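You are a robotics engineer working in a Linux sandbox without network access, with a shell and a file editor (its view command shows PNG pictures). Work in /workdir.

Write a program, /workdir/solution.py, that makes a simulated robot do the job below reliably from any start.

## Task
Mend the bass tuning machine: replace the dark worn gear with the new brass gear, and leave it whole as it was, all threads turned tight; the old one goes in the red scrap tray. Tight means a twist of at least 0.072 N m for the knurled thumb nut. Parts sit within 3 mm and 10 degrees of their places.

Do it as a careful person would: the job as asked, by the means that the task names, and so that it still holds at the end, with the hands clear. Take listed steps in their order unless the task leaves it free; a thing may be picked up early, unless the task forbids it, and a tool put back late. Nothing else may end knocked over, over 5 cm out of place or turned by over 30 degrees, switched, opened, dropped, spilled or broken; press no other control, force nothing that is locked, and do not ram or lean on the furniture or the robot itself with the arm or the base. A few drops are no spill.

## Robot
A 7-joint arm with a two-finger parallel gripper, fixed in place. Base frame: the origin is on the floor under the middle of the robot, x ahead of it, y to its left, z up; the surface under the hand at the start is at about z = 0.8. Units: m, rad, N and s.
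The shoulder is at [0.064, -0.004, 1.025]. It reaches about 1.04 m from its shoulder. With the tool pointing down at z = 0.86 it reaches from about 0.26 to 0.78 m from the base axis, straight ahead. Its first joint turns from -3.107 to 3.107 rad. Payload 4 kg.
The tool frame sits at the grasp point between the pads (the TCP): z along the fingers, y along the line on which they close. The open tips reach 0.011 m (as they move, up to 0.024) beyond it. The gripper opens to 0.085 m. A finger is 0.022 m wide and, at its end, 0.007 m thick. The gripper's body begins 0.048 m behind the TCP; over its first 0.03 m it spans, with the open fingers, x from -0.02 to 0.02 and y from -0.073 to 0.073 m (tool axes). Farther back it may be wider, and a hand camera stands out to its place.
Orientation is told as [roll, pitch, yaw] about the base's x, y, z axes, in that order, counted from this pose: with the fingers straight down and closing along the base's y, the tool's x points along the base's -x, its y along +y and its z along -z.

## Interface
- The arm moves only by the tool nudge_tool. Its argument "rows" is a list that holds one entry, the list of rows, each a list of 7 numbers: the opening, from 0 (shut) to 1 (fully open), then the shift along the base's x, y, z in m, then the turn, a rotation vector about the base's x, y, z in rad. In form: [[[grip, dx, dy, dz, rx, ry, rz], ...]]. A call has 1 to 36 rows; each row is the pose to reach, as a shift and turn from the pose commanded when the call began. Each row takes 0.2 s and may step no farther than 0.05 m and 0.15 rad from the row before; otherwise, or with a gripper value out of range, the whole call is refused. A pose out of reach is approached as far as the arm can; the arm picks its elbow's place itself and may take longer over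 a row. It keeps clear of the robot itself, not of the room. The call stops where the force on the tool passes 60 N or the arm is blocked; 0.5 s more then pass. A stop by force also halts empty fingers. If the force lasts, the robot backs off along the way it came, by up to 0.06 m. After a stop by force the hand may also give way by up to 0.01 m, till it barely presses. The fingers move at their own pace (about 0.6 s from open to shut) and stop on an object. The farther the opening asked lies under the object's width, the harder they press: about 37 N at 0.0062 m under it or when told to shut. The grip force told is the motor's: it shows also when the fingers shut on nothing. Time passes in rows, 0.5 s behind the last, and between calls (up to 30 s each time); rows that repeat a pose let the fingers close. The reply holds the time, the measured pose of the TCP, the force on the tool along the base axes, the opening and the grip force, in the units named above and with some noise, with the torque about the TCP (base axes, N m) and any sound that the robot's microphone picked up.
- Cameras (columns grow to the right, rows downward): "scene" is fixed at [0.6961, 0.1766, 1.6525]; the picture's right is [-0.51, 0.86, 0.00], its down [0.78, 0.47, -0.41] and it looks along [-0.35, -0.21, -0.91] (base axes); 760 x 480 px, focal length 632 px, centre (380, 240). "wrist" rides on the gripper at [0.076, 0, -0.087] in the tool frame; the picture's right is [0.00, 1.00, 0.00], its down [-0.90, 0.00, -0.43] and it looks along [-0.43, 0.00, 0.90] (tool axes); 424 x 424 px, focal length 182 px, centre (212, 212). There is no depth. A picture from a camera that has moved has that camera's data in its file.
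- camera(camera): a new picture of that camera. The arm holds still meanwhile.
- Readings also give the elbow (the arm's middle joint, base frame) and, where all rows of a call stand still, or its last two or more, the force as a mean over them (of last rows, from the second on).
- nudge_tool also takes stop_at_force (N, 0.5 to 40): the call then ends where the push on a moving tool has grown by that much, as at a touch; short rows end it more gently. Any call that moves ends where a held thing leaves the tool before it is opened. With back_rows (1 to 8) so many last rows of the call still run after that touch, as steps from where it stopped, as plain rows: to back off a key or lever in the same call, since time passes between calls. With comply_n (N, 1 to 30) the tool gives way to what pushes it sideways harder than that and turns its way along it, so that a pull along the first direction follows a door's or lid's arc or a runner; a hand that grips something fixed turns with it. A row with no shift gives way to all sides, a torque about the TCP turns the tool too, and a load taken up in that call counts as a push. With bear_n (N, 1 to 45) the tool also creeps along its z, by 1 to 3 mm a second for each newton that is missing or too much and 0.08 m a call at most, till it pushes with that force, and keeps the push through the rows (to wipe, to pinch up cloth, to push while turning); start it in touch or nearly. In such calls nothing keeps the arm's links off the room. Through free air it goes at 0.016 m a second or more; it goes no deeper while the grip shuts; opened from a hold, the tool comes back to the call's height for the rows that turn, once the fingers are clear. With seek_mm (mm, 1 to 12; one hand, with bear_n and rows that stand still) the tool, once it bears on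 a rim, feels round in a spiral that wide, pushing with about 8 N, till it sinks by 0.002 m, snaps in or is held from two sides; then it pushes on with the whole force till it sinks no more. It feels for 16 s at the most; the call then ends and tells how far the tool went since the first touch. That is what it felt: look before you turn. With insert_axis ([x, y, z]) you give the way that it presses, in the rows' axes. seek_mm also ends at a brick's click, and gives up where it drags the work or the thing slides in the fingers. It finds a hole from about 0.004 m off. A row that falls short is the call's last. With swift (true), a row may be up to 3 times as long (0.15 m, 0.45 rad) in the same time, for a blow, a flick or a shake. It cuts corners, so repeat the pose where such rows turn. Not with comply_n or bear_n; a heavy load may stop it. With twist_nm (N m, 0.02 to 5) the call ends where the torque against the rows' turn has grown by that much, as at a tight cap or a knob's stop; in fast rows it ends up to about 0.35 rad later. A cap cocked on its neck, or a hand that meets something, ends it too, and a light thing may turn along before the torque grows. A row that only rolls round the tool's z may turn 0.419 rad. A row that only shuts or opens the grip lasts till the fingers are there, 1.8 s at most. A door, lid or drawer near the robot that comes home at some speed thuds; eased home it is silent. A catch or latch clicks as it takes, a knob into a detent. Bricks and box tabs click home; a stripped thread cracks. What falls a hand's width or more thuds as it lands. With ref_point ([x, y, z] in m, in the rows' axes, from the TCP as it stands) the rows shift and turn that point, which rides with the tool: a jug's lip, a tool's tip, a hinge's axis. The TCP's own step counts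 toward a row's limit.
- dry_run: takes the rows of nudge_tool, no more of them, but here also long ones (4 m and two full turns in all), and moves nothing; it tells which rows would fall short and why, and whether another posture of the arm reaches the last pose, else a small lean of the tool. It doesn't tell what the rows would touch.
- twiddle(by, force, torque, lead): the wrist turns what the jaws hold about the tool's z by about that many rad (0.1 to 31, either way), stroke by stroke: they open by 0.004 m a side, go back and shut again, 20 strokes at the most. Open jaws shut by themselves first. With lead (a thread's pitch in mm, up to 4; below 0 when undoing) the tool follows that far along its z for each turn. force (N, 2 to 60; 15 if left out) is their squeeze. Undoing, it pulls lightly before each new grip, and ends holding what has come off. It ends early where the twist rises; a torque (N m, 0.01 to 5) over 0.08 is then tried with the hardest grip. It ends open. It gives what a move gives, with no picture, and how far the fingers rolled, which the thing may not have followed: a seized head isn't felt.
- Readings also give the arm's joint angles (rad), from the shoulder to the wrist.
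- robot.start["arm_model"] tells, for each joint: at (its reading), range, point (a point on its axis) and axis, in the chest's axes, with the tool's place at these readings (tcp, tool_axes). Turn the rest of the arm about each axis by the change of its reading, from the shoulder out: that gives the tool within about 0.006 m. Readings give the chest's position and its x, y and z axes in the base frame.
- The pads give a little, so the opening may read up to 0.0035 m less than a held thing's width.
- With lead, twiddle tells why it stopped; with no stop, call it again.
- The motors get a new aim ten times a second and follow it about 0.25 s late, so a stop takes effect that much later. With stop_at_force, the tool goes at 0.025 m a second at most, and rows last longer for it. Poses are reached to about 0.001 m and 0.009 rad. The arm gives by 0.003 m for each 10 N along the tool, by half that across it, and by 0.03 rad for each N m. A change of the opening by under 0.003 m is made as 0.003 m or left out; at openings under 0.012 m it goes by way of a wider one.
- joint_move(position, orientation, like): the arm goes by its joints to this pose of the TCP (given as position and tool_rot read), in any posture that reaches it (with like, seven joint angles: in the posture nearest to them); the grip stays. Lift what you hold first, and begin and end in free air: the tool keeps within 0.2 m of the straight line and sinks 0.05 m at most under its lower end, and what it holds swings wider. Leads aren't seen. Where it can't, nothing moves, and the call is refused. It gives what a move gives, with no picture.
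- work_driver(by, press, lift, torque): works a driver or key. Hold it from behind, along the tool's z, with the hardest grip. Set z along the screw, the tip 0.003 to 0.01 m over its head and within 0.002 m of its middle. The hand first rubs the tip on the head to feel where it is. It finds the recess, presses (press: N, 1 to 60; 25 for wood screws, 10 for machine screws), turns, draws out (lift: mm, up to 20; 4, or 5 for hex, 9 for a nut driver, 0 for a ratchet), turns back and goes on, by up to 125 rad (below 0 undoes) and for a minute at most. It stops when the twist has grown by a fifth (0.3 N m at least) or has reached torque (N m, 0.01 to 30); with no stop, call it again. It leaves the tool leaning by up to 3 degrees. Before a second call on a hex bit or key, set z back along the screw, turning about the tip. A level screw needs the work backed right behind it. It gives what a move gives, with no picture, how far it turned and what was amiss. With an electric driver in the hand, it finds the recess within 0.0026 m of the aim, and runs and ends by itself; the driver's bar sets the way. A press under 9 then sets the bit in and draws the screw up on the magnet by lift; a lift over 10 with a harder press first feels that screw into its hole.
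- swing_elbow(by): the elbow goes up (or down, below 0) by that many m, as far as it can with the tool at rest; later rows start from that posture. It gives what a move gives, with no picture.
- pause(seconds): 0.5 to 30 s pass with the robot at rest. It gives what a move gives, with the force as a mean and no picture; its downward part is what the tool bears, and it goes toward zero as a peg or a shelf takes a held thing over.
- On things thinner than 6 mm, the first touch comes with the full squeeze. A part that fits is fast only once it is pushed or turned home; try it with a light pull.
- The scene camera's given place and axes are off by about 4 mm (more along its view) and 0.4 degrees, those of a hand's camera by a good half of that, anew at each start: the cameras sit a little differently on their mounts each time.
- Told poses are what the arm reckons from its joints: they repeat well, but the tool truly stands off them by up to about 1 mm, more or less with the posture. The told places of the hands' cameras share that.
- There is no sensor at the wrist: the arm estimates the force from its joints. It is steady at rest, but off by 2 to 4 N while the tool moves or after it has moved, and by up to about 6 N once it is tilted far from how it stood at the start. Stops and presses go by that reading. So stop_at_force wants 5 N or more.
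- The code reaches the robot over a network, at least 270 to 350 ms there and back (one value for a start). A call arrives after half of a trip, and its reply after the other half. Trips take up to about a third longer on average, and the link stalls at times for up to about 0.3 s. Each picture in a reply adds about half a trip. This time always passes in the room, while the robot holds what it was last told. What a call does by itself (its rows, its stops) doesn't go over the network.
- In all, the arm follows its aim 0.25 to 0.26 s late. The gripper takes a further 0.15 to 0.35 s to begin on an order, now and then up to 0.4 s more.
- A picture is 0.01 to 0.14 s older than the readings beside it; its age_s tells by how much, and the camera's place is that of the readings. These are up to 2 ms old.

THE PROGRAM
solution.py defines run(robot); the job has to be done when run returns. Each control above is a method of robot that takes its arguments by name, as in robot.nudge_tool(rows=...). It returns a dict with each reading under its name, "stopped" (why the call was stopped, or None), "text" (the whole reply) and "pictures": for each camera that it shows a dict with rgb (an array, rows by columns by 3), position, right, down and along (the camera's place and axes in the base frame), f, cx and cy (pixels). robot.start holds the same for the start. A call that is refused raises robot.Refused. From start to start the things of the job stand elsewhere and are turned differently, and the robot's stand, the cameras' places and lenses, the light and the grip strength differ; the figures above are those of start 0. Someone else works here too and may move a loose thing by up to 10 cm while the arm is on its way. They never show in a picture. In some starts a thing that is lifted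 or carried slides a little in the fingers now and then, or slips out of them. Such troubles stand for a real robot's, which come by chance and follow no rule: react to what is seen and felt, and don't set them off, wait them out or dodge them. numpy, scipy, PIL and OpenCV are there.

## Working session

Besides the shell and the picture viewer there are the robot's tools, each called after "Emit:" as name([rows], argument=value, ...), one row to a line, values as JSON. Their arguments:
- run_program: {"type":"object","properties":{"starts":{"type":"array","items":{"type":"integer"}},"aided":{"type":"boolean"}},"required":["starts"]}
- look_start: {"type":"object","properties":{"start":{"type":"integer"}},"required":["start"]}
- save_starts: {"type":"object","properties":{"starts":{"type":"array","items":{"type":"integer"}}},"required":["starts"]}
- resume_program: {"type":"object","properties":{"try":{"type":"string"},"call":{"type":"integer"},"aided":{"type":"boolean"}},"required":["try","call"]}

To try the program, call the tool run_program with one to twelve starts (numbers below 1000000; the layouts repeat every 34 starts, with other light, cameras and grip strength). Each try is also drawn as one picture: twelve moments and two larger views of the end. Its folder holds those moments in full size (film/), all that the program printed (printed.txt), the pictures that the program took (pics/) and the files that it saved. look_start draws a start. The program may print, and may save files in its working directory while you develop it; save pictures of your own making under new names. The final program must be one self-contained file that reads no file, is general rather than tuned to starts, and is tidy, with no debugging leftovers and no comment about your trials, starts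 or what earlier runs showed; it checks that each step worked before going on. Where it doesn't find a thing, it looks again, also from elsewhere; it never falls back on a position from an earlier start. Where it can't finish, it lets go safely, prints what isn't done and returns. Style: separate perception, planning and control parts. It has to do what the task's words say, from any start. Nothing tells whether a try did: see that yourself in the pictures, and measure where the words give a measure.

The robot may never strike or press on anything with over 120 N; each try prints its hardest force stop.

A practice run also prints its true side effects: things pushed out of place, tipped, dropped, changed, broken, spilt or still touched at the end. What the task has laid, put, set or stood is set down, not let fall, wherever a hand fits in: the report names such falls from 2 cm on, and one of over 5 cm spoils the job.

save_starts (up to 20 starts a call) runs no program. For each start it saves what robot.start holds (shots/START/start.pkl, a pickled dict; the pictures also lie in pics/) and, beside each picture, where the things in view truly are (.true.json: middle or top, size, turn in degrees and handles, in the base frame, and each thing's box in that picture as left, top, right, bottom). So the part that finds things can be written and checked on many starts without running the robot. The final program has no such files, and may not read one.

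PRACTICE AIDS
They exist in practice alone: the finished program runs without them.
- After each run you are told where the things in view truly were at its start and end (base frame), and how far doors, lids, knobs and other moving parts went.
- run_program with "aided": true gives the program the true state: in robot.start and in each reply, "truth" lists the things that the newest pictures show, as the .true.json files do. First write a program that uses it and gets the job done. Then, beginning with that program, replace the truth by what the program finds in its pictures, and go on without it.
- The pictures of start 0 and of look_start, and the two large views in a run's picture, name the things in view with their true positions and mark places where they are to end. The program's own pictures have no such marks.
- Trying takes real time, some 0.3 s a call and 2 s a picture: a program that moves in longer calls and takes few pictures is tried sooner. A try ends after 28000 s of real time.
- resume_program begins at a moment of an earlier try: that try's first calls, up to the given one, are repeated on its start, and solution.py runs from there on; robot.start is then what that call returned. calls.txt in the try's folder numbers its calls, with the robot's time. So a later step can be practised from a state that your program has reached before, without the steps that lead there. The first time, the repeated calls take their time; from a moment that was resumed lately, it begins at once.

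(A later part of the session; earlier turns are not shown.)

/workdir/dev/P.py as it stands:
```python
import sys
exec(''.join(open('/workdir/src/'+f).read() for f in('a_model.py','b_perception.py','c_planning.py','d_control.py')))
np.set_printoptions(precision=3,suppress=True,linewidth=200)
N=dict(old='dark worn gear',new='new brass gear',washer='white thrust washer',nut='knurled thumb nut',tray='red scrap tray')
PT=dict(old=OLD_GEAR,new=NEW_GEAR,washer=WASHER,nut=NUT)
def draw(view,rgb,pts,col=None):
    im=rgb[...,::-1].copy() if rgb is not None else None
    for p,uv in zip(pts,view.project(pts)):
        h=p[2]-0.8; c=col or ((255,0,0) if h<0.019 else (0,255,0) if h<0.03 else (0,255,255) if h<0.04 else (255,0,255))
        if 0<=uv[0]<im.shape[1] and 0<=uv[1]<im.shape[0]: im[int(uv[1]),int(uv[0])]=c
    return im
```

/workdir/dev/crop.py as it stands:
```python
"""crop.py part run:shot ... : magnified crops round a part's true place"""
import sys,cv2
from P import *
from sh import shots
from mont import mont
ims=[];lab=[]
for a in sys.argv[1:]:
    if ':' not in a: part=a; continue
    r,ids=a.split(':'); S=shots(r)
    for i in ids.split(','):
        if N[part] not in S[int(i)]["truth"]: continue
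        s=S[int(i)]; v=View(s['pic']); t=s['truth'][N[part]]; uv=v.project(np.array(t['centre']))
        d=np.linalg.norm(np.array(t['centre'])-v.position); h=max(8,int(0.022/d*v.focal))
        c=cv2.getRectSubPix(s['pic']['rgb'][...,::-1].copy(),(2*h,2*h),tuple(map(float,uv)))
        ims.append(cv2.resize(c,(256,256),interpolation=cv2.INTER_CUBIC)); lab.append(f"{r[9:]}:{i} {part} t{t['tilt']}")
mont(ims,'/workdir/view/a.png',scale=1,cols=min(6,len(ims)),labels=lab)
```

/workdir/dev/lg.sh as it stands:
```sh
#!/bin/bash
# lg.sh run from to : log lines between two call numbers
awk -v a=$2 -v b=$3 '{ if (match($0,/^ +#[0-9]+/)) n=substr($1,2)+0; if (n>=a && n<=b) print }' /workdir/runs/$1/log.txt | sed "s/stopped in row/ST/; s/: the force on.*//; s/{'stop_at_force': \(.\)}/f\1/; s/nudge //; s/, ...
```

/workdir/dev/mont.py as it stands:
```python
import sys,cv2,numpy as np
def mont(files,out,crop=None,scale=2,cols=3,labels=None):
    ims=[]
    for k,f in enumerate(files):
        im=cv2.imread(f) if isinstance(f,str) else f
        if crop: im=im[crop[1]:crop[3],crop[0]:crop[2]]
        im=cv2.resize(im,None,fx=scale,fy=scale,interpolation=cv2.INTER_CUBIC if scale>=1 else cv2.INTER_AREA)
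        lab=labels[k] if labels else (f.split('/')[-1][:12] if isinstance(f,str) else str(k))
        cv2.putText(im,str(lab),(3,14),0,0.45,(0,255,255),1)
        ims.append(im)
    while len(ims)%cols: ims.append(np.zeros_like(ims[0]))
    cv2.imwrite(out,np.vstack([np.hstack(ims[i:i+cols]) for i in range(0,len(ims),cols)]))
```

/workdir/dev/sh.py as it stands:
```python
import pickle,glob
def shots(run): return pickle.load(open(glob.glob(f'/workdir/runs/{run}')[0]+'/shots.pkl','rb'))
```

View /workdir/view/a.png

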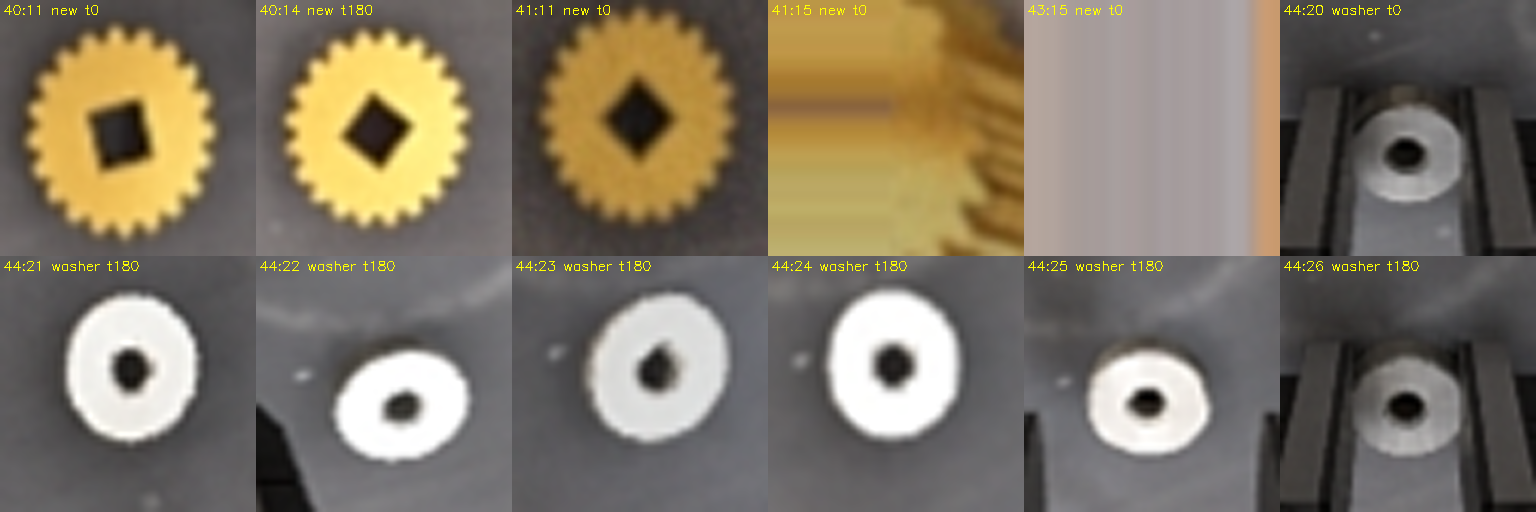

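Emit:
run_program(starts=[46,47,48,49,50,51,52,53,54,55,56,57], aided=true)

```text
start 46: the program ran to its end; ended at 717 s after 168 calls; force stops 0; side effects: none; picture: runs/029_start46/film.png
truly, at the start (base frame, m): new brass gear middle [0.505, -0.035, 0.805], turned -133.0 degrees; white thrust washer middle [0.615, 0.02, 0.856], turned -90.0 degrees; knurled thumb nut middle [0.615, 0.02, 0.864], turned -90.0 degrees; dark worn gear middle [0.615, 0.02, 0.848], turned -90.0 degrees; scrap top [0.634, 0.247, 0.804], turned -69.0 degrees
truly, at the end (base frame, m): new brass gear middle [0.615, 0.02, 0.848], turned -90.0 degrees; white thrust washer middle [0.615, 0.02, 0.856], turned -83.0 degrees; knurled thumb nut middle [0.615, 0.02, 0.864], turned 0.0 degrees; dark worn gear middle [0.63, 0.258, 0.808], turned -90.0 degrees; scrap top [0.634, 0.247, 0.804], turned -69.0 degrees; third tuning peg middle [0.698, 0.117, 0.833], turned to -0.0 degrees (shut 0.0, open 360.0); second tuning peg middle [0.698, 0.151, 0.833], turned to -0.0 degrees (shut 0.0, open 360.0); first tuning peg middle [0.698, 0.185, 0.833], turned to -0.0 degrees (shut 0.0, open 360.0); red scrap tray middle [0.634, 0.247, 0.81], turned -69.0 degrees; black test probe middle [0.745, -0.02, 0.806], turned -90.0 degrees; nine volt battery middle [0.698, -0.2, 0.808], turned -180.0 degrees; sixth tuning peg middle [0.802, 0.117, 0.833], turned to 0.0 degrees (shut 0.0, open 360.0); fifth tuning peg middle [0.802, 0.151, 0.833], turned to 0.0 degrees (shut 0.0, open 360.0); fourth tuning peg middle [0.802, 0.185, 0.833], turned to 0.0 degrees (shut 0.0, open 360.0); cork-faced neck rest middle [0.75, 0.3, 0.818], turned -90.0 degrees
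truly, parts that move: third tuning peg turns from 0 (shut) to 360 (open) degrees: -0 at the start, -0 to -0 on the way, -0 at the end; second tuning peg turns from 0 (shut) to 360 (open) degrees: -0 at the start, -0 to -0 on the way, -0 at the end; sixth tuning peg turns from 0 (shut) to 360 (open) degrees: 0 at the start, 0 to 0 on the way, 0 at the end; first tuning peg turns from 0 (shut) to 360 (open) degrees: -0 at the start, -0 to -0 on the way, -0 at the end; fifth tuning peg turns from 0 (shut) to 360 (open) degrees: 0 at the start, 0 to 0 on the way, 0 at the end; fourth tuning peg turns from 0 (shut) to 360 (open) degrees: 0 at the start, 0 to 0 on the way, 0 at the end; third string post turns from 0 (shut) to 360 (open) degrees: -0 at the start, -0 to -0 on the way, -0 at the end; second string post turns from 0 (shut) to 360 (open) degrees: -0 at the start, -0 to -0 on the way, -0 at the end
Done: the brass gear is in, the nut is tight and the worn gear lies in the tray.

start 47: the program ran to its end; ended at 902 s after 265 calls; force stops 0; side effects: none; picture: runs/029_start47/film.png
truly, at the start (base frame, m): new brass gear middle [0.568, 0.02, 0.805], turned 0.0 degrees; knurled thumb nut middle [0.665, 0.02, 0.864], turned -90.0 degrees; dark worn gear middle [0.665, 0.02, 0.848], turned -90.0 degrees; scrap top [0.673, 0.164, 0.804], turned -111.0 degrees; red scrap tray middle [0.673, 0.164, 0.81], turned -111.0 degrees; third tuning peg middle [0.748, 0.117, 0.833], turned to -0.0 degrees (shut 0.0, open 360.0); second tuning peg middle [0.748, 0.151, 0.833], turned to -0.0 degrees (shut 0.0, open 360.0); first tuning peg middle [0.748, 0.185, 0.833], turned to -0.0 degrees (shut 0.0, open 360.0)
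truly, at the end (base frame, m): new brass gear middle [0.665, 0.02, 0.848], turned 0.0 degrees; white thrust washer middle [0.665, 0.02, 0.856], turned -102.0 degrees; knurled thumb nut middle [0.665, 0.02, 0.864], turned 133.0 degrees; dark worn gear middle [0.674, 0.164, 0.808], turned -89.0 degrees; scrap top [0.673, 0.164, 0.804], turned -111.0 degrees; red scrap tray middle [0.673, 0.164, 0.81], turned -111.0 degrees; third tuning peg middle [0.748, 0.117, 0.833], turned to -0.0 degrees (shut 0.0, open 360.0); second tuning peg middle [0.748, 0.151, 0.833], turned to -0.0 degrees (shut 0.0, open 360.0); first tuning peg middle [0.748, 0.185, 0.833], turned to -0.0 degrees (shut 0.0, open 360.0); black test probe middle [0.795, -0.02, 0.806], turned -90.0 degrees; red test probe middle [0.795, -0.1, 0.806], turned -90.0 degrees; nine volt battery middle [0.748, -0.2, 0.808], turned 180.0 degrees; cork-faced neck rest middle [0.8, 0.3, 0.818], turned -90.0 degrees
truly, parts that move: third tuning peg turns from 0 (shut) to 360 (open) degrees: -0 at the start, -0 to -0 on the way, -0 at the end; second tuning peg turns from 0 (shut) to 360 (open) degrees: -0 at the start, -0 to -0 on the way, -0 at the end; first tuning peg turns from 0 (shut) to 360 (open) degrees: -0 at the start, -0 to -0 on the way, -0 at the end; third string post turns from 0 (shut) to 360 (open) degrees: -0 at the start, -0 to -0 on the way, -0 at the end; second string post turns from 0 (shut) to 360 (open) degrees: -0 at the start, -0 to -0 on the way, -0 at the end; sixth string post turns from 0 (shut) to 360 (open) degrees: 0 at the start, 0 to 0 on the way, 0 at the end; fifth string post turns from 0 (shut) to 360 (open) degrees: 0 at the start, 0 to 0 on the way, 0 at the end; fourth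 string post turns from 0 (shut) to 360 (open) degrees: 0 at the start, 0 to 0 on the way, 0 at the end
Done: the brass gear is in, the nut is tight and the worn gear lies in the tray.

start 48: the program ran to its end; ended at 769 s after 211 calls; force stops 0; side effects: none; picture: runs/029_start48/film.png
truly, at the start (base frame, m): new brass gear middle [0.501, 0.065, 0.805], turned 170.0 degrees; knurled thumb nut middle [0.615, 0.07, 0.864], turned -90.0 degrees; dark worn gear middle [0.615, 0.07, 0.848], turned -90.0 degrees; scrap top [0.695, 0.194, 0.804], turned -82.0 degrees; first tuning peg middle [0.698, 0.235, 0.833], turned to -0.0 degrees (shut 0.0, open 360.0); second tuning peg middle [0.698, 0.201, 0.833], turned to -0.0 degrees (shut 0.0, open 360.0); third tuning peg middle [0.698, 0.167, 0.833], turned to -0.0 degrees (shut 0.0, open 360.0)
truly, at the end (base frame, m): new brass gear middle [0.615, 0.07, 0.848], turned 178.0 degrees; white thrust washer middle [0.615, 0.07, 0.856], turned -25.0 degrees; knurled thumb nut middle [0.615, 0.07, 0.864], turned 120.0 degrees; dark worn gear middle [0.673, 0.209, 0.808], turned -77.0 degrees; scrap top [0.695, 0.194, 0.804], turned -82.0 degrees; third tuning peg middle [0.698, 0.167, 0.833], turned to -0.0 degrees (shut 0.0, open 360.0); second tuning peg middle [0.698, 0.201, 0.833], turned to -0.0 degrees (shut 0.0, open 360.0); red scrap tray middle [0.695, 0.194, 0.81], turned -82.0 degrees; first tuning peg middle [0.698, 0.235, 0.833], turned to -0.0 degrees (shut 0.0, open 360.0); black test probe middle [0.745, 0.03, 0.806], turned -90.0 degrees; red test probe middle [0.745, -0.05, 0.806], turned -90.0 degrees; nine volt battery middle [0.698, -0.15, 0.808], turned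 180.0 degrees; sixth tuning peg middle [0.802, 0.167, 0.833], turned to 0.0 degrees (shut 0.0, open 360.0); fifth tuning peg middle [0.802, 0.201, 0.833], turned to 0.0 degrees (shut 0.0, open 360.0); fourth tuning peg middle [0.802, 0.235, 0.833], turned to 0.0 degrees (shut 0.0, open 360.0); cork-faced neck rest middle [0.75, 0.35, 0.818], turned -90.0 degrees
truly, parts that move: first tuning peg turns from 0 (shut) to 360 (open) degrees: -0 at the start, -0 to -0 on the way, -0 at the end; second tuning peg turns from 0 (shut) to 360 (open) degrees: -0 at the start, -0 to -0 on the way, -0 at the end; third tuning peg turns from 0 (shut) to 360 (open) degrees: -0 at the start, -0 to -0 on the way, -0 at the end; sixth tuning peg turns from 0 (shut) to 360 (open) degrees: 0 at the start, 0 to 0 on the way, 0 at the end; fifth tuning peg turns from 0 (shut) to 360 (open) degrees: 0 at the start, 0 to 0 on the way, 0 at the end; fourth tuning peg turns from 0 (shut) to 360 (open) degrees: 0 at the start, 0 to 0 on the way, 0 at the end; third string post turns from 0 (shut) to 360 (open) degrees: -0 at the start, -0 to -0 on the way, -0 at the end; second string post turns from 0 (shut) to 360 (open) degrees: -0 at the start, -0 to -0 on the way, -0 at the end
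Done: the brass gear is in, the nut is tight and the worn gear lies in the tray.

start 49: the program ran to its end; ended at 733 s after 177 calls; force stops 0; side effects: none; picture: runs/029_start49/film.png
truly, at the start (base frame, m): new brass gear middle [0.63, -0.267, 0.805], turned 136.0 degrees; white thrust washer middle [0.715, -0.18, 0.856], turned -90.0 degrees; knurled thumb nut middle [0.715, -0.18, 0.864], turned -90.0 degrees; dark worn gear middle [0.715, -0.18, 0.848], turned -90.0 degrees; scrap top [0.706, 0.002, 0.804], turned -59.0 degrees
truly, at the end (base frame, m): new brass gear middle [0.715, -0.18, 0.848], turned 178.0 degrees; white thrust washer middle [0.715, -0.18, 0.856], turned -97.0 degrees; knurled thumb nut middle [0.715, -0.18, 0.864], turned -94.0 degrees; dark worn gear middle [0.707, 0.003, 0.808], turned -90.0 degrees; scrap top [0.706, 0.002, 0.804], turned -59.0 degrees; third tuning peg middle [0.798, -0.083, 0.833], turned to -0.0 degrees (shut 0.0, open 360.0); red scrap tray middle [0.706, 0.002, 0.81], turned -59.0 degrees; third string post middle [0.829, -0.083, 0.857], turned to -0.0 degrees (shut 0.0, open 360.0); second tuning peg middle [0.798, -0.049, 0.833], turned to -0.0 degrees (shut 0.0, open 360.0); second string post middle [0.829, -0.049, 0.857], turned to -0.0 degrees (shut 0.0, open 360.0); first tuning peg middle [0.798, -0.015, 0.833], turned to -0.0 degrees (shut 0.0, open 360.0); first string post middle [0.829, -0.015, 0.857], turned to -0.0 degrees (shut 0.0, open 360.0); black test probe middle [0.845, -0.22, 0.806], turned -90.0 degrees; sixth string post middle [0.871, -0.083, 0.857], turned to 0.0 degrees (shut 0.0, open 360.0); fifth string post middle [0.871, -0.049,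 0.857], turned to 0.0 degrees (shut 0.0, open 360.0); red test probe middle [0.845, -0.3, 0.806], turned -90.0 degrees
truly, parts that move: third string post turns from 0 (shut) to 360 (open) degrees: -0 at the start, -0 to -0 on the way, -0 at the end; third tuning peg turns from 0 (shut) to 360 (open) degrees: -0 at the start, -0 to -0 on the way, -0 at the end; second string post turns from 0 (shut) to 360 (open) degrees: -0 at the start, -0 to -0 on the way, -0 at the end; sixth string post turns from 0 (shut) to 360 (open) degrees: 0 at the start, 0 to 0 on the way, 0 at the end; second tuning peg turns from 0 (shut) to 360 (open) degrees: -0 at the start, -0 to -0 on the way, -0 at the end; fifth string post turns from 0 (shut) to 360 (open) degrees: 0 at the start, 0 to 0 on the way, 0 at the end; first string post turns from 0 (shut) to 360 (open) degrees: -0 at the start, -0 to -0 on the way, -0 at the end; first tuning peg turns from 0 (shut) to 360 (open) degrees: -0 at the start, -0 to -0 on the way, -0 at the end
Done: the brass gear is in, the nut is tight and the worn gear lies in the tray.

start 50: the program ran to its end; ended at 767 s after 193 calls; force stops 0; side effects: none; picture: runs/029_start50/film.png
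truly, at the start (base frame, m): new brass gear middle [0.454, -0.352, 0.805], turned 137.0 degrees; white thrust washer middle [0.565, -0.13, 0.856], turned -90.0 degrees; knurled thumb nut middle [0.565, -0.13, 0.864], turned -90.0 degrees; dark worn gear middle [0.565, -0.13, 0.848], turned -90.0 degrees; scrap top [0.582, 0.052, 0.804], turned -105.0 degrees
truly, at the end (base frame, m): new brass gear middle [0.565, -0.13, 0.848], turned 177.0 degrees; white thrust washer middle [0.565, -0.13, 0.856], turned -85.0 degrees; knurled thumb nut middle [0.565, -0.13, 0.864], turned -92.0 degrees; dark worn gear middle [0.582, 0.053, 0.808], turned -80.0 degrees; scrap top [0.582, 0.052, 0.804], turned -105.0 degrees; third tuning peg middle [0.648, -0.033, 0.833], turned to -0.0 degrees (shut 0.0, open 360.0); second tuning peg middle [0.648, 0.001, 0.833], turned to -0.0 degrees (shut 0.0, open 360.0); red scrap tray middle [0.582, 0.052, 0.81], turned -105.0 degrees; first tuning peg middle [0.648, 0.035, 0.833], turned to -0.0 degrees (shut 0.0, open 360.0); black test probe middle [0.695, -0.17, 0.806], turned -90.0 degrees; red test probe middle [0.695, -0.25, 0.806], turned -90.0 degrees; sixth tuning peg middle [0.752, -0.033, 0.833], turned to 0.0 degrees (shut 0.0, open 360.0); fifth tuning peg middle [0.752, 0.001, 0.833], turned to 0.0 degrees (shut 0.0, open 360.0); fourth tuning peg middle [0.752, 0.035, 0.833], turned to 0.0 degrees (shut 0.0, open 360.0); cork-faced neck rest middle [0.7, 0.15, 0.818], turned -90.0 degrees
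truly, parts that move: third tuning peg turns from 0 (shut) to 360 (open) degrees: -0 at the start, -0 to -0 on the way, -0 at the end; second tuning peg turns from 0 (shut) to 360 (open) degrees: -0 at the start, -0 to -0 on the way, -0 at the end; first tuning peg turns from 0 (shut) to 360 (open) degrees: -0 at the start, -0 to -0 on the way, -0 at the end; sixth tuning peg turns from 0 (shut) to 360 (open) degrees: 0 at the start, 0 to 0 on the way, 0 at the end; fifth tuning peg turns from 0 (shut) to 360 (open) degrees: 0 at the start, 0 to 0 on the way, 0 at the end; fourth tuning peg turns from 0 (shut) to 360 (open) degrees: 0 at the start, 0 to 0 on the way, 0 at the end; first string post turns from 0 (shut) to 360 (open) degrees: -0 at the start, -0 to -0 on the way, -0 at the end; sixth string post turns from 0 (shut) to 360 (open) degrees: 0 at the start, 0 to 0 on the way, 0 at the end
Done: the brass gear is in, the nut is tight and the worn gear lies in the tray.

start 51: the program ran to its end; ended at 720 s after 167 calls; force stops 0; side effects: none; picture: runs/029_start51/film.png
truly, at the start (base frame, m): new brass gear middle [0.522, -0.298, 0.805], turned -7.0 degrees; white thrust washer middle [0.615, -0.08, 0.856], turned -90.0 degrees; knurled thumb nut middle [0.615, -0.08, 0.864], turned -90.0 degrees; dark worn gear middle [0.615, -0.08, 0.848], turned -90.0 degrees; scrap top [0.658, 0.063, 0.804], turned -58.0 degrees; third tuning peg middle [0.698, 0.017, 0.833], turned to -0.0 degrees (shut 0.0, open 360.0); red scrap tray middle [0.658, 0.063, 0.81], turned -58.0 degrees; second tuning peg middle [0.698, 0.051, 0.833], turned to -0.0 degrees (shut 0.0, open 360.0); second string post middle [0.729, 0.051,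 0.857], turned to -0.0 degrees (shut 0.0, open 360.0); first tuning peg middle [0.698, 0.085, 0.833], turned to -0.0 degrees (shut 0.0, open 360.0); black test probe middle [0.745, -0.12, 0.806], turned -90.0 degrees; red test probe middle [0.745, -0.2, 0.806], turned -90.0 degrees; nine volt battery middle [0.698, -0.3, 0.808], turned 180.0 degrees; sixth tuning peg middle [0.802, 0.017, 0.833], turned to 0.0 degrees (shut 0.0, open 360.0); fifth tuning peg middle [0.802, 0.051, 0.833], turned to 0.0 degrees (shut 0.0, open 360.0)
truly, at the end (base frame, m): new brass gear middle [0.615, -0.08, 0.848], turned -3.0 degrees; white thrust washer middle [0.615, -0.08, 0.856], turned -94.0 degrees; knurled thumb nut middle [0.615, -0.08, 0.864], turned -113.0 degrees; dark worn gear middle [0.651, 0.071, 0.808], turned -89.0 degrees; scrap top [0.658, 0.063, 0.804], turned -58.0 degrees; third tuning peg middle [0.698, 0.017, 0.833], turned to -0.0 degrees (shut 0.0, open 360.0); red scrap tray middle [0.658, 0.063, 0.81], turned -58.0 degrees; second tuning peg middle [0.698, 0.051, 0.833], turned to -0.0 degrees (shut 0.0, open 360.0); second string post middle [0.729, 0.051, 0.857], turned to -0.0 degrees (shut 0.0, open 360.0); first tuning peg middle [0.698, 0.085, 0.833], turned to -0.0 degrees (shut 0.0, open 360.0); black test probe middle [0.745, -0.12, 0.806], turned -90.0 degrees; red test probe middle [0.745, -0.2, 0.806], turned -90.0 degrees; nine volt battery middle [0.698, -0.3, 0.808], turned 180.0 degrees; sixth tuning peg middle [0.802, 0.017, 0.833], turned to 0.0 degrees (shut 0.0, open 360.0); fifth tuning peg middle [0.802, 0.051, 0.833], turned to 0.0 degrees (shut 0.0, open 360.0); fourth tuning peg middle [0.802, 0.085, 0.833], turned to 0.0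 degrees (shut 0.0, open 360.0)
truly, parts that move: third tuning peg turns from 0 (shut) to 360 (open) degrees: -0 at the start, -0 to -0 on the way, -0 at the end; second tuning peg turns from 0 (shut) to 360 (open) degrees: -0 at the start, -0 to -0 on the way, -0 at the end; second string post turns from 0 (shut) to 360 (open) degrees: -0 at the start, -0 to -0 on the way, -0 at the end; first tuning peg turns from 0 (shut) to 360 (open) degrees: -0 at the start, -0 to -0 on the way, -0 at the end; sixth tuning peg turns from 0 (shut) to 360 (open) degrees: 0 at the start, 0 to 0 on the way, 0 at the end; fifth tuning peg turns from 0 (shut) to 360 (open) degrees: 0 at the start, 0 to 0 on the way, 0 at the end; fourth tuning peg turns from 0 (shut) to 360 (open) degrees: 0 at the start, 0 to 0 on the way, 0 at the end; third string post turns from 0 (shut) to 360 (open) degrees: -0 at the start, -0 to -0 on the way, -0 at the end
Done: the brass gear is in, the nut is tight and the worn gear lies in the tray.

start 52: the program ran to its end; ended at 514 s after 157 calls; force stops 0; side effects: none; picture: runs/029_start52/film.png
truly, at the start (base frame, m): new brass gear middle [0.452, -0.262, 0.805], turned -180.0 degrees; white thrust washer middle [0.615, -0.08, 0.856], turned -90.0 degrees; knurled thumb nut middle [0.615, -0.08, 0.864], turned -90.0 degrees; dark worn gear middle [0.615, -0.08, 0.848], turned -90.0 degrees; scrap top [0.7, 0.049, 0.804], turned -108.0 degrees; nine volt battery middle [0.698, -0.3, 0.808], turned 180.0 degrees; red test probe middle [0.745, -0.2, 0.806], turned -90.0 degrees; white index card middle [0.68, -0.44, 0.8], turned -90.0 degrees; black test probe middle [0.745, -0.12, 0.806], turned -90.0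 degrees; cream spare pickup middle [0.79, -0.31, 0.807], turned -82.0 degrees; third tuning peg middle [0.698, 0.017, 0.833], turned to -0.0 degrees (shut 0.0, open 360.0); second tuning peg middle [0.698, 0.051, 0.833], turned to -0.0 degrees (shut 0.0, open 360.0)
truly, at the end (base frame, m): new brass gear middle [0.615, -0.081, 0.849], turned 179.0 degrees; white thrust washer middle [0.615, -0.08, 0.856], turned -90.0 degrees; knurled thumb nut middle [0.577, -0.093, 0.81], turned -103.0 degrees; dark worn gear middle [0.672, 0.026, 0.808], turned -89.0 degrees; scrap top [0.7, 0.049, 0.804], turned -108.0 degrees; third tuning peg middle [0.698, 0.017, 0.833], turned to -0.0 degrees (shut 0.0, open 360.0); second tuning peg middle [0.698, 0.051, 0.833], turned to -0.0 degrees (shut 0.0, open 360.0); first tuning peg middle [0.698, 0.085, 0.833], turned to -0.0 degrees (shut 0.0, open 360.0); red scrap tray middle [0.7, 0.049, 0.81], turned -108.0 degrees; black test probe middle [0.745, -0.12, 0.806], turned -90.0 degrees; red test probe middle [0.745, -0.2, 0.806], turned -90.0 degrees; nine volt battery middle [0.698, -0.3, 0.808], turned 180.0 degrees; sixth tuning peg middle [0.802, 0.017, 0.833], turned to 0.0 degrees (shut 0.0, open 360.0); fifth tuning peg middle [0.802, 0.051, 0.833], turned to 0.0 degrees (shut 0.0, open 360.0); fourth tuning peg middle [0.802, 0.085, 0.833], turned to 0.0 degrees (shut 0.0, open 360.0); cork-faced neck rest middle [0.75, 0.2, 0.818], turned -90.0 degrees
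truly, parts that move: third tuning peg turns from 0 (shut) to 360 (open) degrees: -0 at the start, -0 to -0 on the way, -0 at the end; second tuning peg turns from 0 (shut) to 360 (open) degrees: -0 at the start, -0 to -0 on the way, -0 at the end; first tuning peg turns from 0 (shut) to 360 (open) degrees: -0 at the start, -0 to -0 on the way, -0 at the end; sixth tuning peg turns from 0 (shut) to 360 (open) degrees: 0 at the start, 0 to 0 on the way, 0 at the end; fifth tuning peg turns from 0 (shut) to 360 (open) degrees: 0 at the start, 0 to 0 on the way, 0 at the end; fourth tuning peg turns from 0 (shut) to 360 (open) degrees: 0 at the start, 0 to 0 on the way, 0 at the end; third string post turns from 0 (shut) to 360 (open) degrees: -0 at the start, -0 to -0 on the way, -0 at the end; sixth string post turns from 0 (shut) to 360 (open) degrees: 0 at the start, 0 to 0 on the way, 0 at the end
Stopped: the hand finds no room round the thumb nut.
Not done: fit the thumb nut and turn it tight.

start 53: the program ran to its end; ended at 724 s after 170 calls; force stops 0; side effects: none; picture: runs/029_start53/film.png
truly, at the start (base frame, m): new brass gear middle [0.628, 0.012, 0.805], turned -177.0 degrees; white thrust washer middle [0.715, 0.02, 0.856], turned -90.0 degrees; knurled thumb nut middle [0.715, 0.02, 0.864], turned -90.0 degrees; dark worn gear middle [0.715, 0.02, 0.848], turned -90.0 degrees; scrap top [0.704, 0.186, 0.804], turned -72.0 degrees
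truly, at the end (base frame, m): new brass gear middle [0.715, 0.02, 0.848], turned 179.0 degrees; white thrust washer middle [0.715, 0.02, 0.856], turned -112.0 degrees; knurled thumb nut middle [0.715, 0.02, 0.864], turned -95.0 degrees; dark worn gear middle [0.705, 0.184, 0.808], turned -90.0 degrees; scrap top [0.704, 0.186, 0.804], turned -72.0 degrees; red scrap tray middle [0.704, 0.186, 0.81], turned -72.0 degrees; second tuning peg middle [0.798, 0.151, 0.833], turned to -0.0 degrees (shut 0.0, open 360.0); first tuning peg middle [0.798, 0.185, 0.833], turned to -0.0 degrees (shut 0.0, open 360.0); red test probe middle [0.845, -0.1, 0.806], turned -90.0 degrees; nine volt battery middle [0.798, -0.2, 0.808], turned 180.0 degrees; fourth tuning peg middle [0.902, 0.185, 0.833], turned to 0.0 degrees (shut 0.0, open 360.0); cork-faced neck rest middle [0.85, 0.3, 0.818], turned -90.0 degrees
truly, parts that move: third tuning peg turns from 0 (shut) to 360 (open) degrees: -0 at the start, -0 to -0 on the way, -0 at the end; second tuning peg turns from 0 (shut) to 360 (open) degrees: -0 at the start, -0 to -0 on the way, -0 at the end; first tuning peg turns from 0 (shut) to 360 (open) degrees: -0 at the start, -0 to -0 on the way, -0 at the end; sixth tuning peg turns from 0 (shut) to 360 (open) degrees: 0 at the start, 0 to 0 on the way, 0 at the end; fifth tuning peg turns from 0 (shut) to 360 (open) degrees: 0 at the start, 0 to 0 on the way, 0 at the end; fourth tuning peg turns from 0 (shut) to 360 (open) degrees: 0 at the start, 0 to 0 on the way, 0 at the end; third string post turns from 0 (shut) to 360 (open) degrees: -0 at the start, -0 to -0 on the way, -0 at the end; second string post turns from 0 (shut) to 360 (open) degrees: -0 at the start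, -0 to -0 on the way, -0 at the end
Done: the brass gear is in, the nut is tight and the worn gear lies in the tray.

start 54: the program ran to its end; ended at 732 s after 167 calls; force stops 0; side effects: none; picture: runs/029_start54/film.png
truly, at the start (base frame, m): new brass gear middle [0.538, -0.124, 0.805], turned 10.0 degrees; white thrust washer middle [0.665, -0.03, 0.856], turned -90.0 degrees; knurled thumb nut middle [0.665, -0.03, 0.864], turned -90.0 degrees; dark worn gear middle [0.665, -0.03, 0.848], turned -90.0 degrees; scrap top [0.652, 0.259, 0.804], turned -90.0 degrees; third tuning peg middle [0.748, 0.067, 0.833], turned to -0.0 degrees (shut 0.0, open 360.0); second tuning peg middle [0.748, 0.101, 0.833], turned to -0.0 degrees (shut 0.0, open 360.0); nine volt battery middle [0.748, -0.25, 0.808], turned 180.0 degrees; first tuning peg middle [0.748, 0.135, 0.833], turned to -0.0 degrees (shut 0.0, open 360.0); black test probe middle [0.795, -0.07, 0.806], turned -90.0 degrees; red test probe middle [0.795, -0.15, 0.806], turned -90.0 degrees
truly, at the end (base frame, m): new brass gear middle [0.665, -0.03, 0.848], turned 5.0 degrees; white thrust washer middle [0.665, -0.03, 0.856], turned -100.0 degrees; knurled thumb nut middle [0.665, -0.03, 0.864], turned -103.0 degrees; dark worn gear middle [0.654, 0.26, 0.808], turned -90.0 degrees; scrap top [0.652, 0.259, 0.804], turned -90.0 degrees; third tuning peg middle [0.748, 0.067, 0.833], turned to -0.0 degrees (shut 0.0, open 360.0); second tuning peg middle [0.748, 0.101, 0.833], turned to -0.0 degrees (shut 0.0, open 360.0); first tuning peg middle [0.748, 0.135, 0.833], turned to -0.0 degrees (shut 0.0, open 360.0); black test probe middle [0.795, -0.07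, 0.806], turned -90.0 degrees; red scrap tray middle [0.652, 0.259, 0.81], turned -90.0 degrees; sixth tuning peg middle [0.852, 0.067, 0.833], turned to 0.0 degrees (shut 0.0, open 360.0); fifth tuning peg middle [0.852, 0.101, 0.833], turned to 0.0 degrees (shut 0.0, open 360.0); fourth tuning peg middle [0.852, 0.135, 0.833], turned to 0.0 degrees (shut 0.0, open 360.0); cork-faced neck rest middle [0.8, 0.25, 0.818], turned -90.0 degrees
truly, parts that move: third tuning peg turns from 0 (shut) to 360 (open) degrees: -0 at the start, -0 to -0 on the way, -0 at the end; second tuning peg turns from 0 (shut) to 360 (open) degrees: -0 at the start, -0 to -0 on the way, -0 at the end; first tuning peg turns from 0 (shut) to 360 (open) degrees: -0 at the start, -0 to -0 on the way, -0 at the end; sixth tuning peg turns from 0 (shut) to 360 (open) degrees: 0 at the start, 0 to 0 on the way, 0 at the end; fifth tuning peg turns from 0 (shut) to 360 (open) degrees: 0 at the start, 0 to 0 on the way, 0 at the end; fourth tuning peg turns from 0 (shut) to 360 (open) degrees: 0 at the start, 0 to 0 on the way, 0 at the end; third string post turns from 0 (shut) to 360 (open) degrees: -0 at the start, -0 to -0 on the way, -0 at the end; sixth string post turns from 0 (shut) to 360 (open) degrees: 0 at the start, 0 to 0 on the way, 0 at the end
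Done: the brass gear is in, the nut is tight and the worn gear lies in the tray.

start 55: the program ran to its end; ended at 722 s after 179 calls; force stops 0; side effects: none; picture: runs/029_start55/film.png
truly, at the start (base frame, m): new brass gear middle [0.432, -0.06, 0.805], turned -72.0 degrees; knurled thumb nut middle [0.565, -0.03, 0.864], turned -90.0 degrees; dark worn gear middle [0.565, -0.03, 0.848], turned -90.0 degrees; scrap top [0.61, 0.114, 0.804], turned -99.0 degrees; nine volt battery middle [0.648, -0.25, 0.808], turned 180.0 degrees; red test probe middle [0.695, -0.15, 0.806], turned -90.0 degrees; black test probe middle [0.695, -0.07, 0.806], turned -90.0 degrees; third tuning peg middle [0.648, 0.067, 0.833], turned to -0.0 degrees (shut 0.0, open 360.0)
truly, at the end (base frame, m): new brass gear middle [0.565, -0.03, 0.848], turned -93.0 degrees; white thrust washer middle [0.565, -0.03, 0.856], turned -85.0 degrees; knurled thumb nut middle [0.565, -0.03, 0.864], turned 61.0 degrees; dark worn gear middle [0.604, 0.099, 0.808], turned -83.0 degrees; scrap top [0.609, 0.114, 0.804], turned -99.0 degrees; third tuning peg middle [0.648, 0.067, 0.833], turned to -0.0 degrees (shut 0.0, open 360.0); red scrap tray middle [0.609, 0.114, 0.81], turned -99.0 degrees; second tuning peg middle [0.648, 0.101, 0.833], turned to -0.0 degrees (shut 0.0, open 360.0); first tuning peg middle [0.648, 0.135, 0.833], turned to -0.0 degrees (shut 0.0, open 360.0); black test probe middle [0.695, -0.07, 0.806], turned -90.0 degrees; red test probe middle [0.695, -0.15, 0.806], turned -90.0 degrees; nine volt battery middle [0.648, -0.25, 0.808], turned 180.0 degrees; sixth tuning peg middle [0.752, 0.067, 0.833], turned to 0.0 degrees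 (shut 0.0, open 360.0); fifth tuning peg middle [0.752, 0.101, 0.833], turned to 0.0 degrees (shut 0.0, open 360.0); fourth tuning peg middle [0.752, 0.135, 0.833], turned to 0.0 degrees (shut 0.0, open 360.0); cork-faced neck rest middle [0.7, 0.25, 0.818], turned -90.0 degrees
truly, parts that move: third tuning peg turns from 0 (shut) to 360 (open) degrees: -0 at the start, -0 to -0 on the way, -0 at the end; second tuning peg turns from 0 (shut) to 360 (open) degrees: -0 at the start, -0 to -0 on the way, -0 at the end; first tuning peg turns from 0 (shut) to 360 (open) degrees: -0 at the start, -0 to -0 on the way, -0 at the end; sixth tuning peg turns from 0 (shut) to 360 (open) degrees: 0 at the start, 0 to 0 on the way, 0 at the end; fifth tuning peg turns from 0 (shut) to 360 (open) degrees: 0 at the start, 0 to 0 on the way, 0 at the end; fourth tuning peg turns from 0 (shut) to 360 (open) degrees: 0 at the start, 0 to 0 on the way, 0 at the end; third string post turns from 0 (shut) to 360 (open) degrees: -0 at the start, -0 to -0 on the way, -0 at the end; sixth string post turns from 0 (shut) to 360 (open) degrees: 0 at the start, 0 to 0 on the way, 0 at the end
Done: the brass gear is in, the nut is tight and the worn gear lies in the tray.

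start 56: the program ran to its end; ended at 732 s after 177 calls; force stops 0; side effects: none; picture: runs/029_start56/film.png
truly, at the start (base frame, m): new brass gear middle [0.604, -0.167, 0.805], turned -149.0 degrees; white thrust washer middle [0.715, -0.13, 0.856], turned -90.0 degrees; knurled thumb nut middle [0.715, -0.13, 0.864], turned -90.0 degrees; dark worn gear middle [0.715, -0.13, 0.848], turned -90.0 degrees; scrap top [0.706, 0.114, 0.804], turned -80.0 degrees
truly, at the end (base frame, m): new brass gear middle [0.715, -0.13, 0.848], turned -90.0 degrees; white thrust washer middle [0.715, -0.13, 0.856], turned -70.0 degrees; knurled thumb nut middle [0.715, -0.13, 0.864], turned -101.0 degrees; dark worn gear middle [0.705, 0.12, 0.808], turned -90.0 degrees; scrap top [0.706, 0.114, 0.804], turned -80.0 degrees; third tuning peg middle [0.798, -0.033, 0.833], turned to -0.0 degrees (shut 0.0, open 360.0); second tuning peg middle [0.798, 0.001, 0.833], turned to -0.0 degrees (shut 0.0, open 360.0); first tuning peg middle [0.798, 0.035, 0.833], turned to -0.0 degrees (shut 0.0, open 360.0); red scrap tray middle [0.706, 0.114, 0.81], turned -80.0 degrees; black test probe middle [0.845, -0.17, 0.806], turned -90.0 degrees; red test probe middle [0.845, -0.25, 0.806], turned -90.0 degrees; nine volt battery middle [0.798, -0.35, 0.808], turned 180.0 degrees; cork-faced neck rest middle [0.85, 0.15, 0.818], turned -90.0 degrees
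truly, parts that move: third tuning peg turns from 0 (shut) to 360 (open) degrees: -0 at the start, -0 to -0 on the way, -0 at the end; second tuning peg turns from 0 (shut) to 360 (open) degrees: -0 at the start, -0 to -0 on the way, -0 at the end; first tuning peg turns from 0 (shut) to 360 (open) degrees: -0 at the start, -0 to -0 on the way, -0 at the end; multimeter dial turns from 0 (shut) to 90 (open) degrees: 0 at the start, 0 to 0 on the way, 0 at the end; third string post turns from 0 (shut) to 360 (open) degrees: -0 at the start, -0 to -0 on the way, -0 at the end; first string post turns from 0 (shut) to 360 (open) degrees: -0 at the start, -0 to -0 on the way, -0 at the end; sixth string post turns from 0 (shut) to 360 (open) degrees: 0 at the start, 0 to 0 on the way, 0 at the end; sixth tuning peg turns from 0 (shut) to 360 (open) degrees: 0 at the start, 0 to 0 on the way, 0 at the end
Done: the brass gear is in, the nut is tight and the worn gear lies in the tray.

start 57: the program ran to its end; ended at 717 s after 170 calls; force stops 0; side effects: none; picture: runs/029_start57/film.png
truly, at the start (base frame, m): new brass gear middle [0.447, -0.116, 0.805], turned 56.0 degrees; white thrust washer middle [0.565, -0.08, 0.856], turned -90.0 degrees; knurled thumb nut middle [0.565, -0.08, 0.864], turned -90.0 degrees; dark worn gear middle [0.565, -0.08, 0.848], turned -90.0 degrees; scrap top [0.563, 0.074, 0.804], turned -82.0 degrees; nine volt battery middle [0.648, -0.3, 0.808], turned 180.0 degrees; red test probe middle [0.695, -0.2, 0.806], turned -90.0 degrees; black test probe middle [0.695, -0.12, 0.806], turned -90.0 degrees; white index card middle [0.63, -0.44, 0.8], turned -90.0 degrees; cream spare pickup middle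 [0.74, -0.31, 0.807], turned -82.0 degrees; third tuning peg middle [0.648, 0.017, 0.833], turned to -0.0 degrees (shut 0.0, open 360.0); second tuning peg middle [0.648, 0.051, 0.833], turned to -0.0 degrees (shut 0.0, open 360.0); red scrap tray middle [0.563, 0.074, 0.81], turned -82.0 degrees; first tuning peg middle [0.648, 0.085, 0.833], turned to -0.0 degrees (shut 0.0, open 360.0); sixth tuning peg middle [0.752, 0.017, 0.833], turned to 0.0 degrees (shut 0.0, open 360.0); red test lead middle [0.841, -0.227, 0.812]
truly, at the end (base frame, m): new brass gear middle [0.565, -0.08, 0.848], turned 87.0 degrees; white thrust washer middle [0.565, -0.081, 0.856], turned -77.0 degrees; knurled thumb nut middle [0.565, -0.08, 0.864], turned -115.0 degrees; dark worn gear middle [0.566, 0.068, 0.808], turned -89.0 degrees; scrap top [0.563, 0.074, 0.804], turned -82.0 degrees; red scrap tray middle [0.563, 0.074, 0.81], turned -82.0 degrees; third tuning peg middle [0.648, 0.017, 0.833], turned to -0.0 degrees (shut 0.0, open 360.0); second tuning peg middle [0.648, 0.051, 0.833], turned to -0.0 degrees (shut 0.0, open 360.0); first tuning peg middle [0.648, 0.085, 0.833], turned to -0.0 degrees (shut 0.0, open 360.0); black test probe middle [0.695, -0.12, 0.806], turned -90.0 degrees; red test probe middle [0.695, -0.2, 0.806], turned -90.0 degrees; nine volt battery middle [0.648, -0.3, 0.808], turned 180.0 degrees; sixth tuning peg middle [0.752, 0.017, 0.833], turned to 0.0 degrees (shut 0.0, open 360.0); fifth tuning peg middle [0.752, 0.051, 0.833], turned to 0.0 degrees (shut 0.0, open 360.0); fourth tuning peg middle [0.752, 0.085, 0.833], turned to 0.0 degrees (shut 0.0, open 360.0); cork-faced neck rest middle [0.7, 0.2, 0.818], turned -90.0 degrees
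truly, parts that move: third tuning peg turns from 0 (shut) to 360 (open) degrees: -0 at the start, -0 to -0 on the way, -0 at the end; second tuning peg turns from 0 (shut) to 360 (open) degrees: -0 at the start, -0 to -0 on the way, -0 at the end; first tuning peg turns from 0 (shut) to 360 (open) degrees: -0 at the start, -0 to -0 on the way, -0 at the end; sixth tuning peg turns from 0 (shut) to 360 (open) degrees: 0 at the start, 0 to 0 on the way, 0 at the end; fifth tuning peg turns from 0 (shut) to 360 (open) degrees: 0 at the start, 0 to 0 on the way, 0 at the end; fourth tuning peg turns from 0 (shut) to 360 (open) degrees: 0 at the start, 0 to 0 on the way, 0 at the end; third string post turns from 0 (shut) to 360 (open) degrees: -0 at the start, -0 to -0 on the way, -0 at the end; sixth string post turns from 0 (shut) to 360 (open) degrees: 0 at the start, 0 to 0 on the way, 0 at the end
Done: the brass gear is in, the nut is tight and the worn gear lies in the tray.
```

```bash
cd /workdir/dev; python sm.py 029; python slips.py 029
```

```text
029_start46 END gear+0 old11/808 picks 3 trays 1 feel 70.7 | h(1.9,0.1)
029_start47 END gear+0 old1/808 picks 7 trays 1 feel | SLIP#34off [nut] drop#34 h(1.7,0.7) h(2.1,0.8) SLIP#196fit [nut] drop#196 h(1.1,1.1)
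029_start48 END gear-2 old26/808 picks 5 trays 1 feel | SLIP#33off [nut] drop#33 SLIP#71off [washer] drop#71 h(1.7,-0.2)
029_start49 END gear-2 old1/808 picks 4 trays 1 feel |
029_start50 END gear-3 old1/808 picks 4 trays 1 feel | SLIP#121fit [washer] drop#121
029_start51 END gear-3 old10/808 picks 3 trays 1 feel | h(1.7,0.1)
029_start52 END BAD-thumb nut[-38. -13. -54.]/126 gear-1 old36/808 picks 4 trays 1 feel | h(1.7,-0.3) h(2.4,-0.3) SLIP#144fit [nut] drop#144 !! pick_up Failure('the hand finds no room round the thumb nut') !! take_true Failure('the hand finds no room round the thumb nut') !! fit Failure('the hand finds no room round the thumb nut')
029_start53 END gear-1 old2/808 picks 3 trays 1 feel | h(2.0,0.2) h(3.1,0.6) h(2.2,-0.4)
029_start54 END gear+5 old2/808 picks 3 trays 1 feel 71.1 |
029_start55 END gear-3 old15/808 picks 4 trays 1 feel | h(1.7,0.4)
029_start56 END gear+0 old6/808 picks 4 trays 1 feel |
029_start57 END gear-3 old6/808 picks 3 trays 1 feel | h(2.1,0.0) h(1.7,-0.1)
029_start47 #34 REAL tak nut at [-185    0  105] lands [-154   11    5] -6/180 feel 0.0593 looks 1 picks 1 
029_start47 #196 REAL fit nut at [-150   14   48] lands [-159  -10    8] 89/90 feel 0.0592 looks 2 picks 2 
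029_start48 #33 REAL tak nut at [-91   3 106] lands [-78   4   5] 164/0 feel 0.0592 looks 1 picks 1 
029_start48 #71 REAL tak washer at [-125    2  105] lands [-72   1   3] -24/0 feel 0.0534 looks 1 picks 1 
029_start50 #121 REAL fit washer at [-40  -1 105] lands [-65 -37   3] -86/0 feel 0.0533 looks 1 picks 1 
029_start52 #144 REAL fit nut at [-111    0  105] lands [-37 -13  10] -103/126 feel 0.0596 looks 1 picks 1 FAIL
```

```bash
cd /workdir/dev; ./lg.sh 029_start52 140 160 190 | sed 's/old\[.*nut/nut/' | grep -v "f5" | tail -32; python crop.py nut 029_start52:21,22,23,24,25,26,27
```

```text
    #144  t 490.9 [0.5035,-0.0799,0.9054] [0.003,0.0,2.964] F [-2.7,0.3,-1.1] w 0.0 30.7  ST 2: the held thing left the tool; the commanded pose is  
!! take_true Dropped()
>> after_drop [thumb nut]
    #145 pause {'seconds': 1.5} t 493.4 [0.5035,-0.08,0.9054] [0.002,-0.002,2.964] F [-2.3,-0.3,-1.1] w 0.0 29.9   
    #146  t 495.5 [0.5035,-0.08,0.9054] [0.002,-0.002,2.964] F [-2.3,-0.2,-1.1] w 0.0288 0.0   
>>> feel_stack []
    #147  t 497.4 [0.6152,-0.0808,0.9054] [0.002,0.0,3.134] F [0.1,0.5,1.5] w 0.0288 0.1   
    #148  t 499.5 [0.615,-0.0805,0.9048] [0.002,-0.002,3.134] F [-0.8,0.2,1.4] w 0.0122 0.0   
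  = feel_stack 0.0596
>> take_true [thumb nut]
>>> pick_up [thumb nut]
>>>> find_loose [thumb nut]
>>>>> close_in_on [thumb nut [ 0.5035 -0.0799]]
    #151  t 506.8 [0.6144,-0.0807,0.905] [0.002,0.0,3.134] F [-2.1,-0.3,-1.4] w 0.0122 0.0   
    #152  t 508.8 [0.428,-0.0666,0.9046] [-0.002,0.005,2.967] F [-2.4,-0.3,0.0] w 0.0122 0.1   
    #153 SHOT22 wrist nut[0.577,-0.093,0.81]/-103/126 tray[0.7,0.049,0.81]/-108/0
  = spot_rings [S([ 0.5755 -0.0939] 0.8000 0 0.94 FL)]
  = spot_standing []
    #154  t 511.0 [0.5004,-0.0801,0.904] [0.0,-0.001,2.967] F [-1.5,2.6,-1.8] w 0.0122 0.1   
    #155 SHOT23 wrist nut[0.577,-0.093,0.81]/-103/126 tray[0.7,0.049,0.81]/-108/0
  = spot_rings []
  = spot_standing [S([ 0.5755 -0.0932] 0.8000 -179 0.94 ON)]
  = close_in_on [S([ 0.5755 -0.0932] 0.8000 -179 0.94 ON)]
  = find_loose [S([ 0.5755 -0.0932] 0.8000 -179 0.94 ON)]
  = plan_grasp None
!! pick_up Failure('the hand finds no room round the thumb nut')
!! take_true Failure('the hand finds no room round the thumb nut')
!! fit Failure('the hand finds no room round the thumb nut')
> stand_clear []
    #156  t 513.5 [0.465,-0.08,1.02] [-0.005,0.0,2.951] F [0.1,0.4,-0.6] w 0.0851 0.1   
    #157 SHOT24 wrist nut[0.577,-0.093,0.81]/-103/126 tray[0.7,0.049,0.81]/-108/0
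JOINTS [0.4 0.7 0.6 2.9]Traceback (most recent call last):
  File "/workdir/dev/crop.py", line 11, in <module>
    if N[part] not in S[int(i)]["truth"]: continue
                      ~^^^^^^^^
IndexError: list index out of range
```

View /workdir/view/a.png

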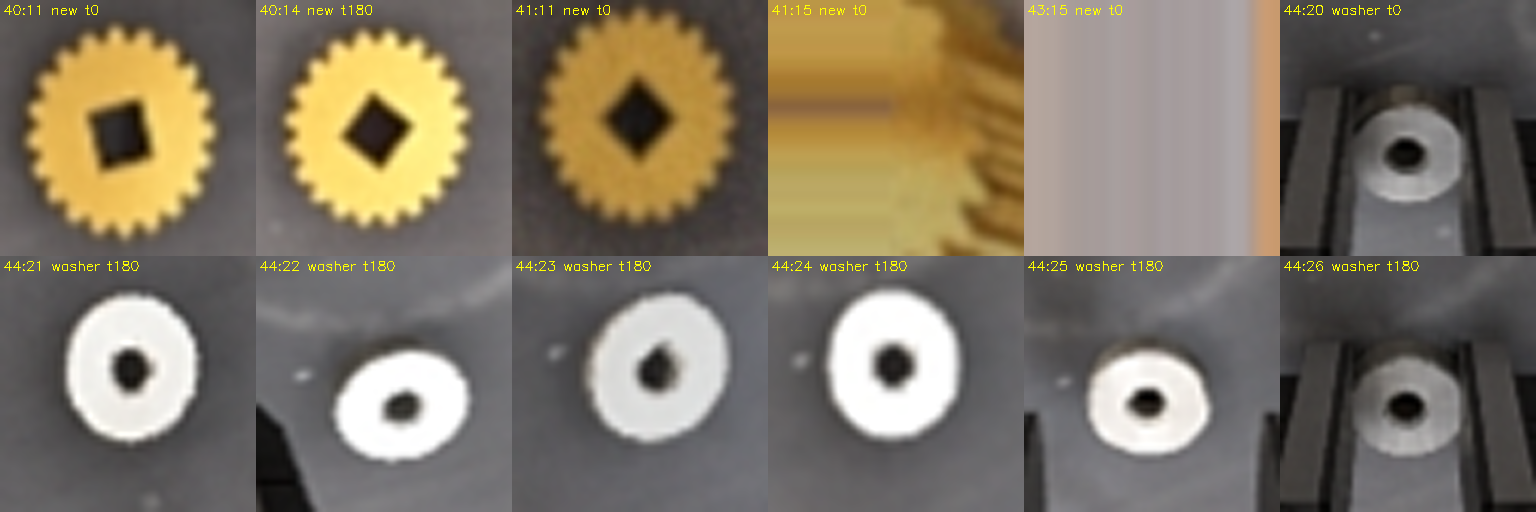

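```bash
cd /workdir/dev; python crop.py nut 029_start52:22,23,24
```

```text
(no output)
```

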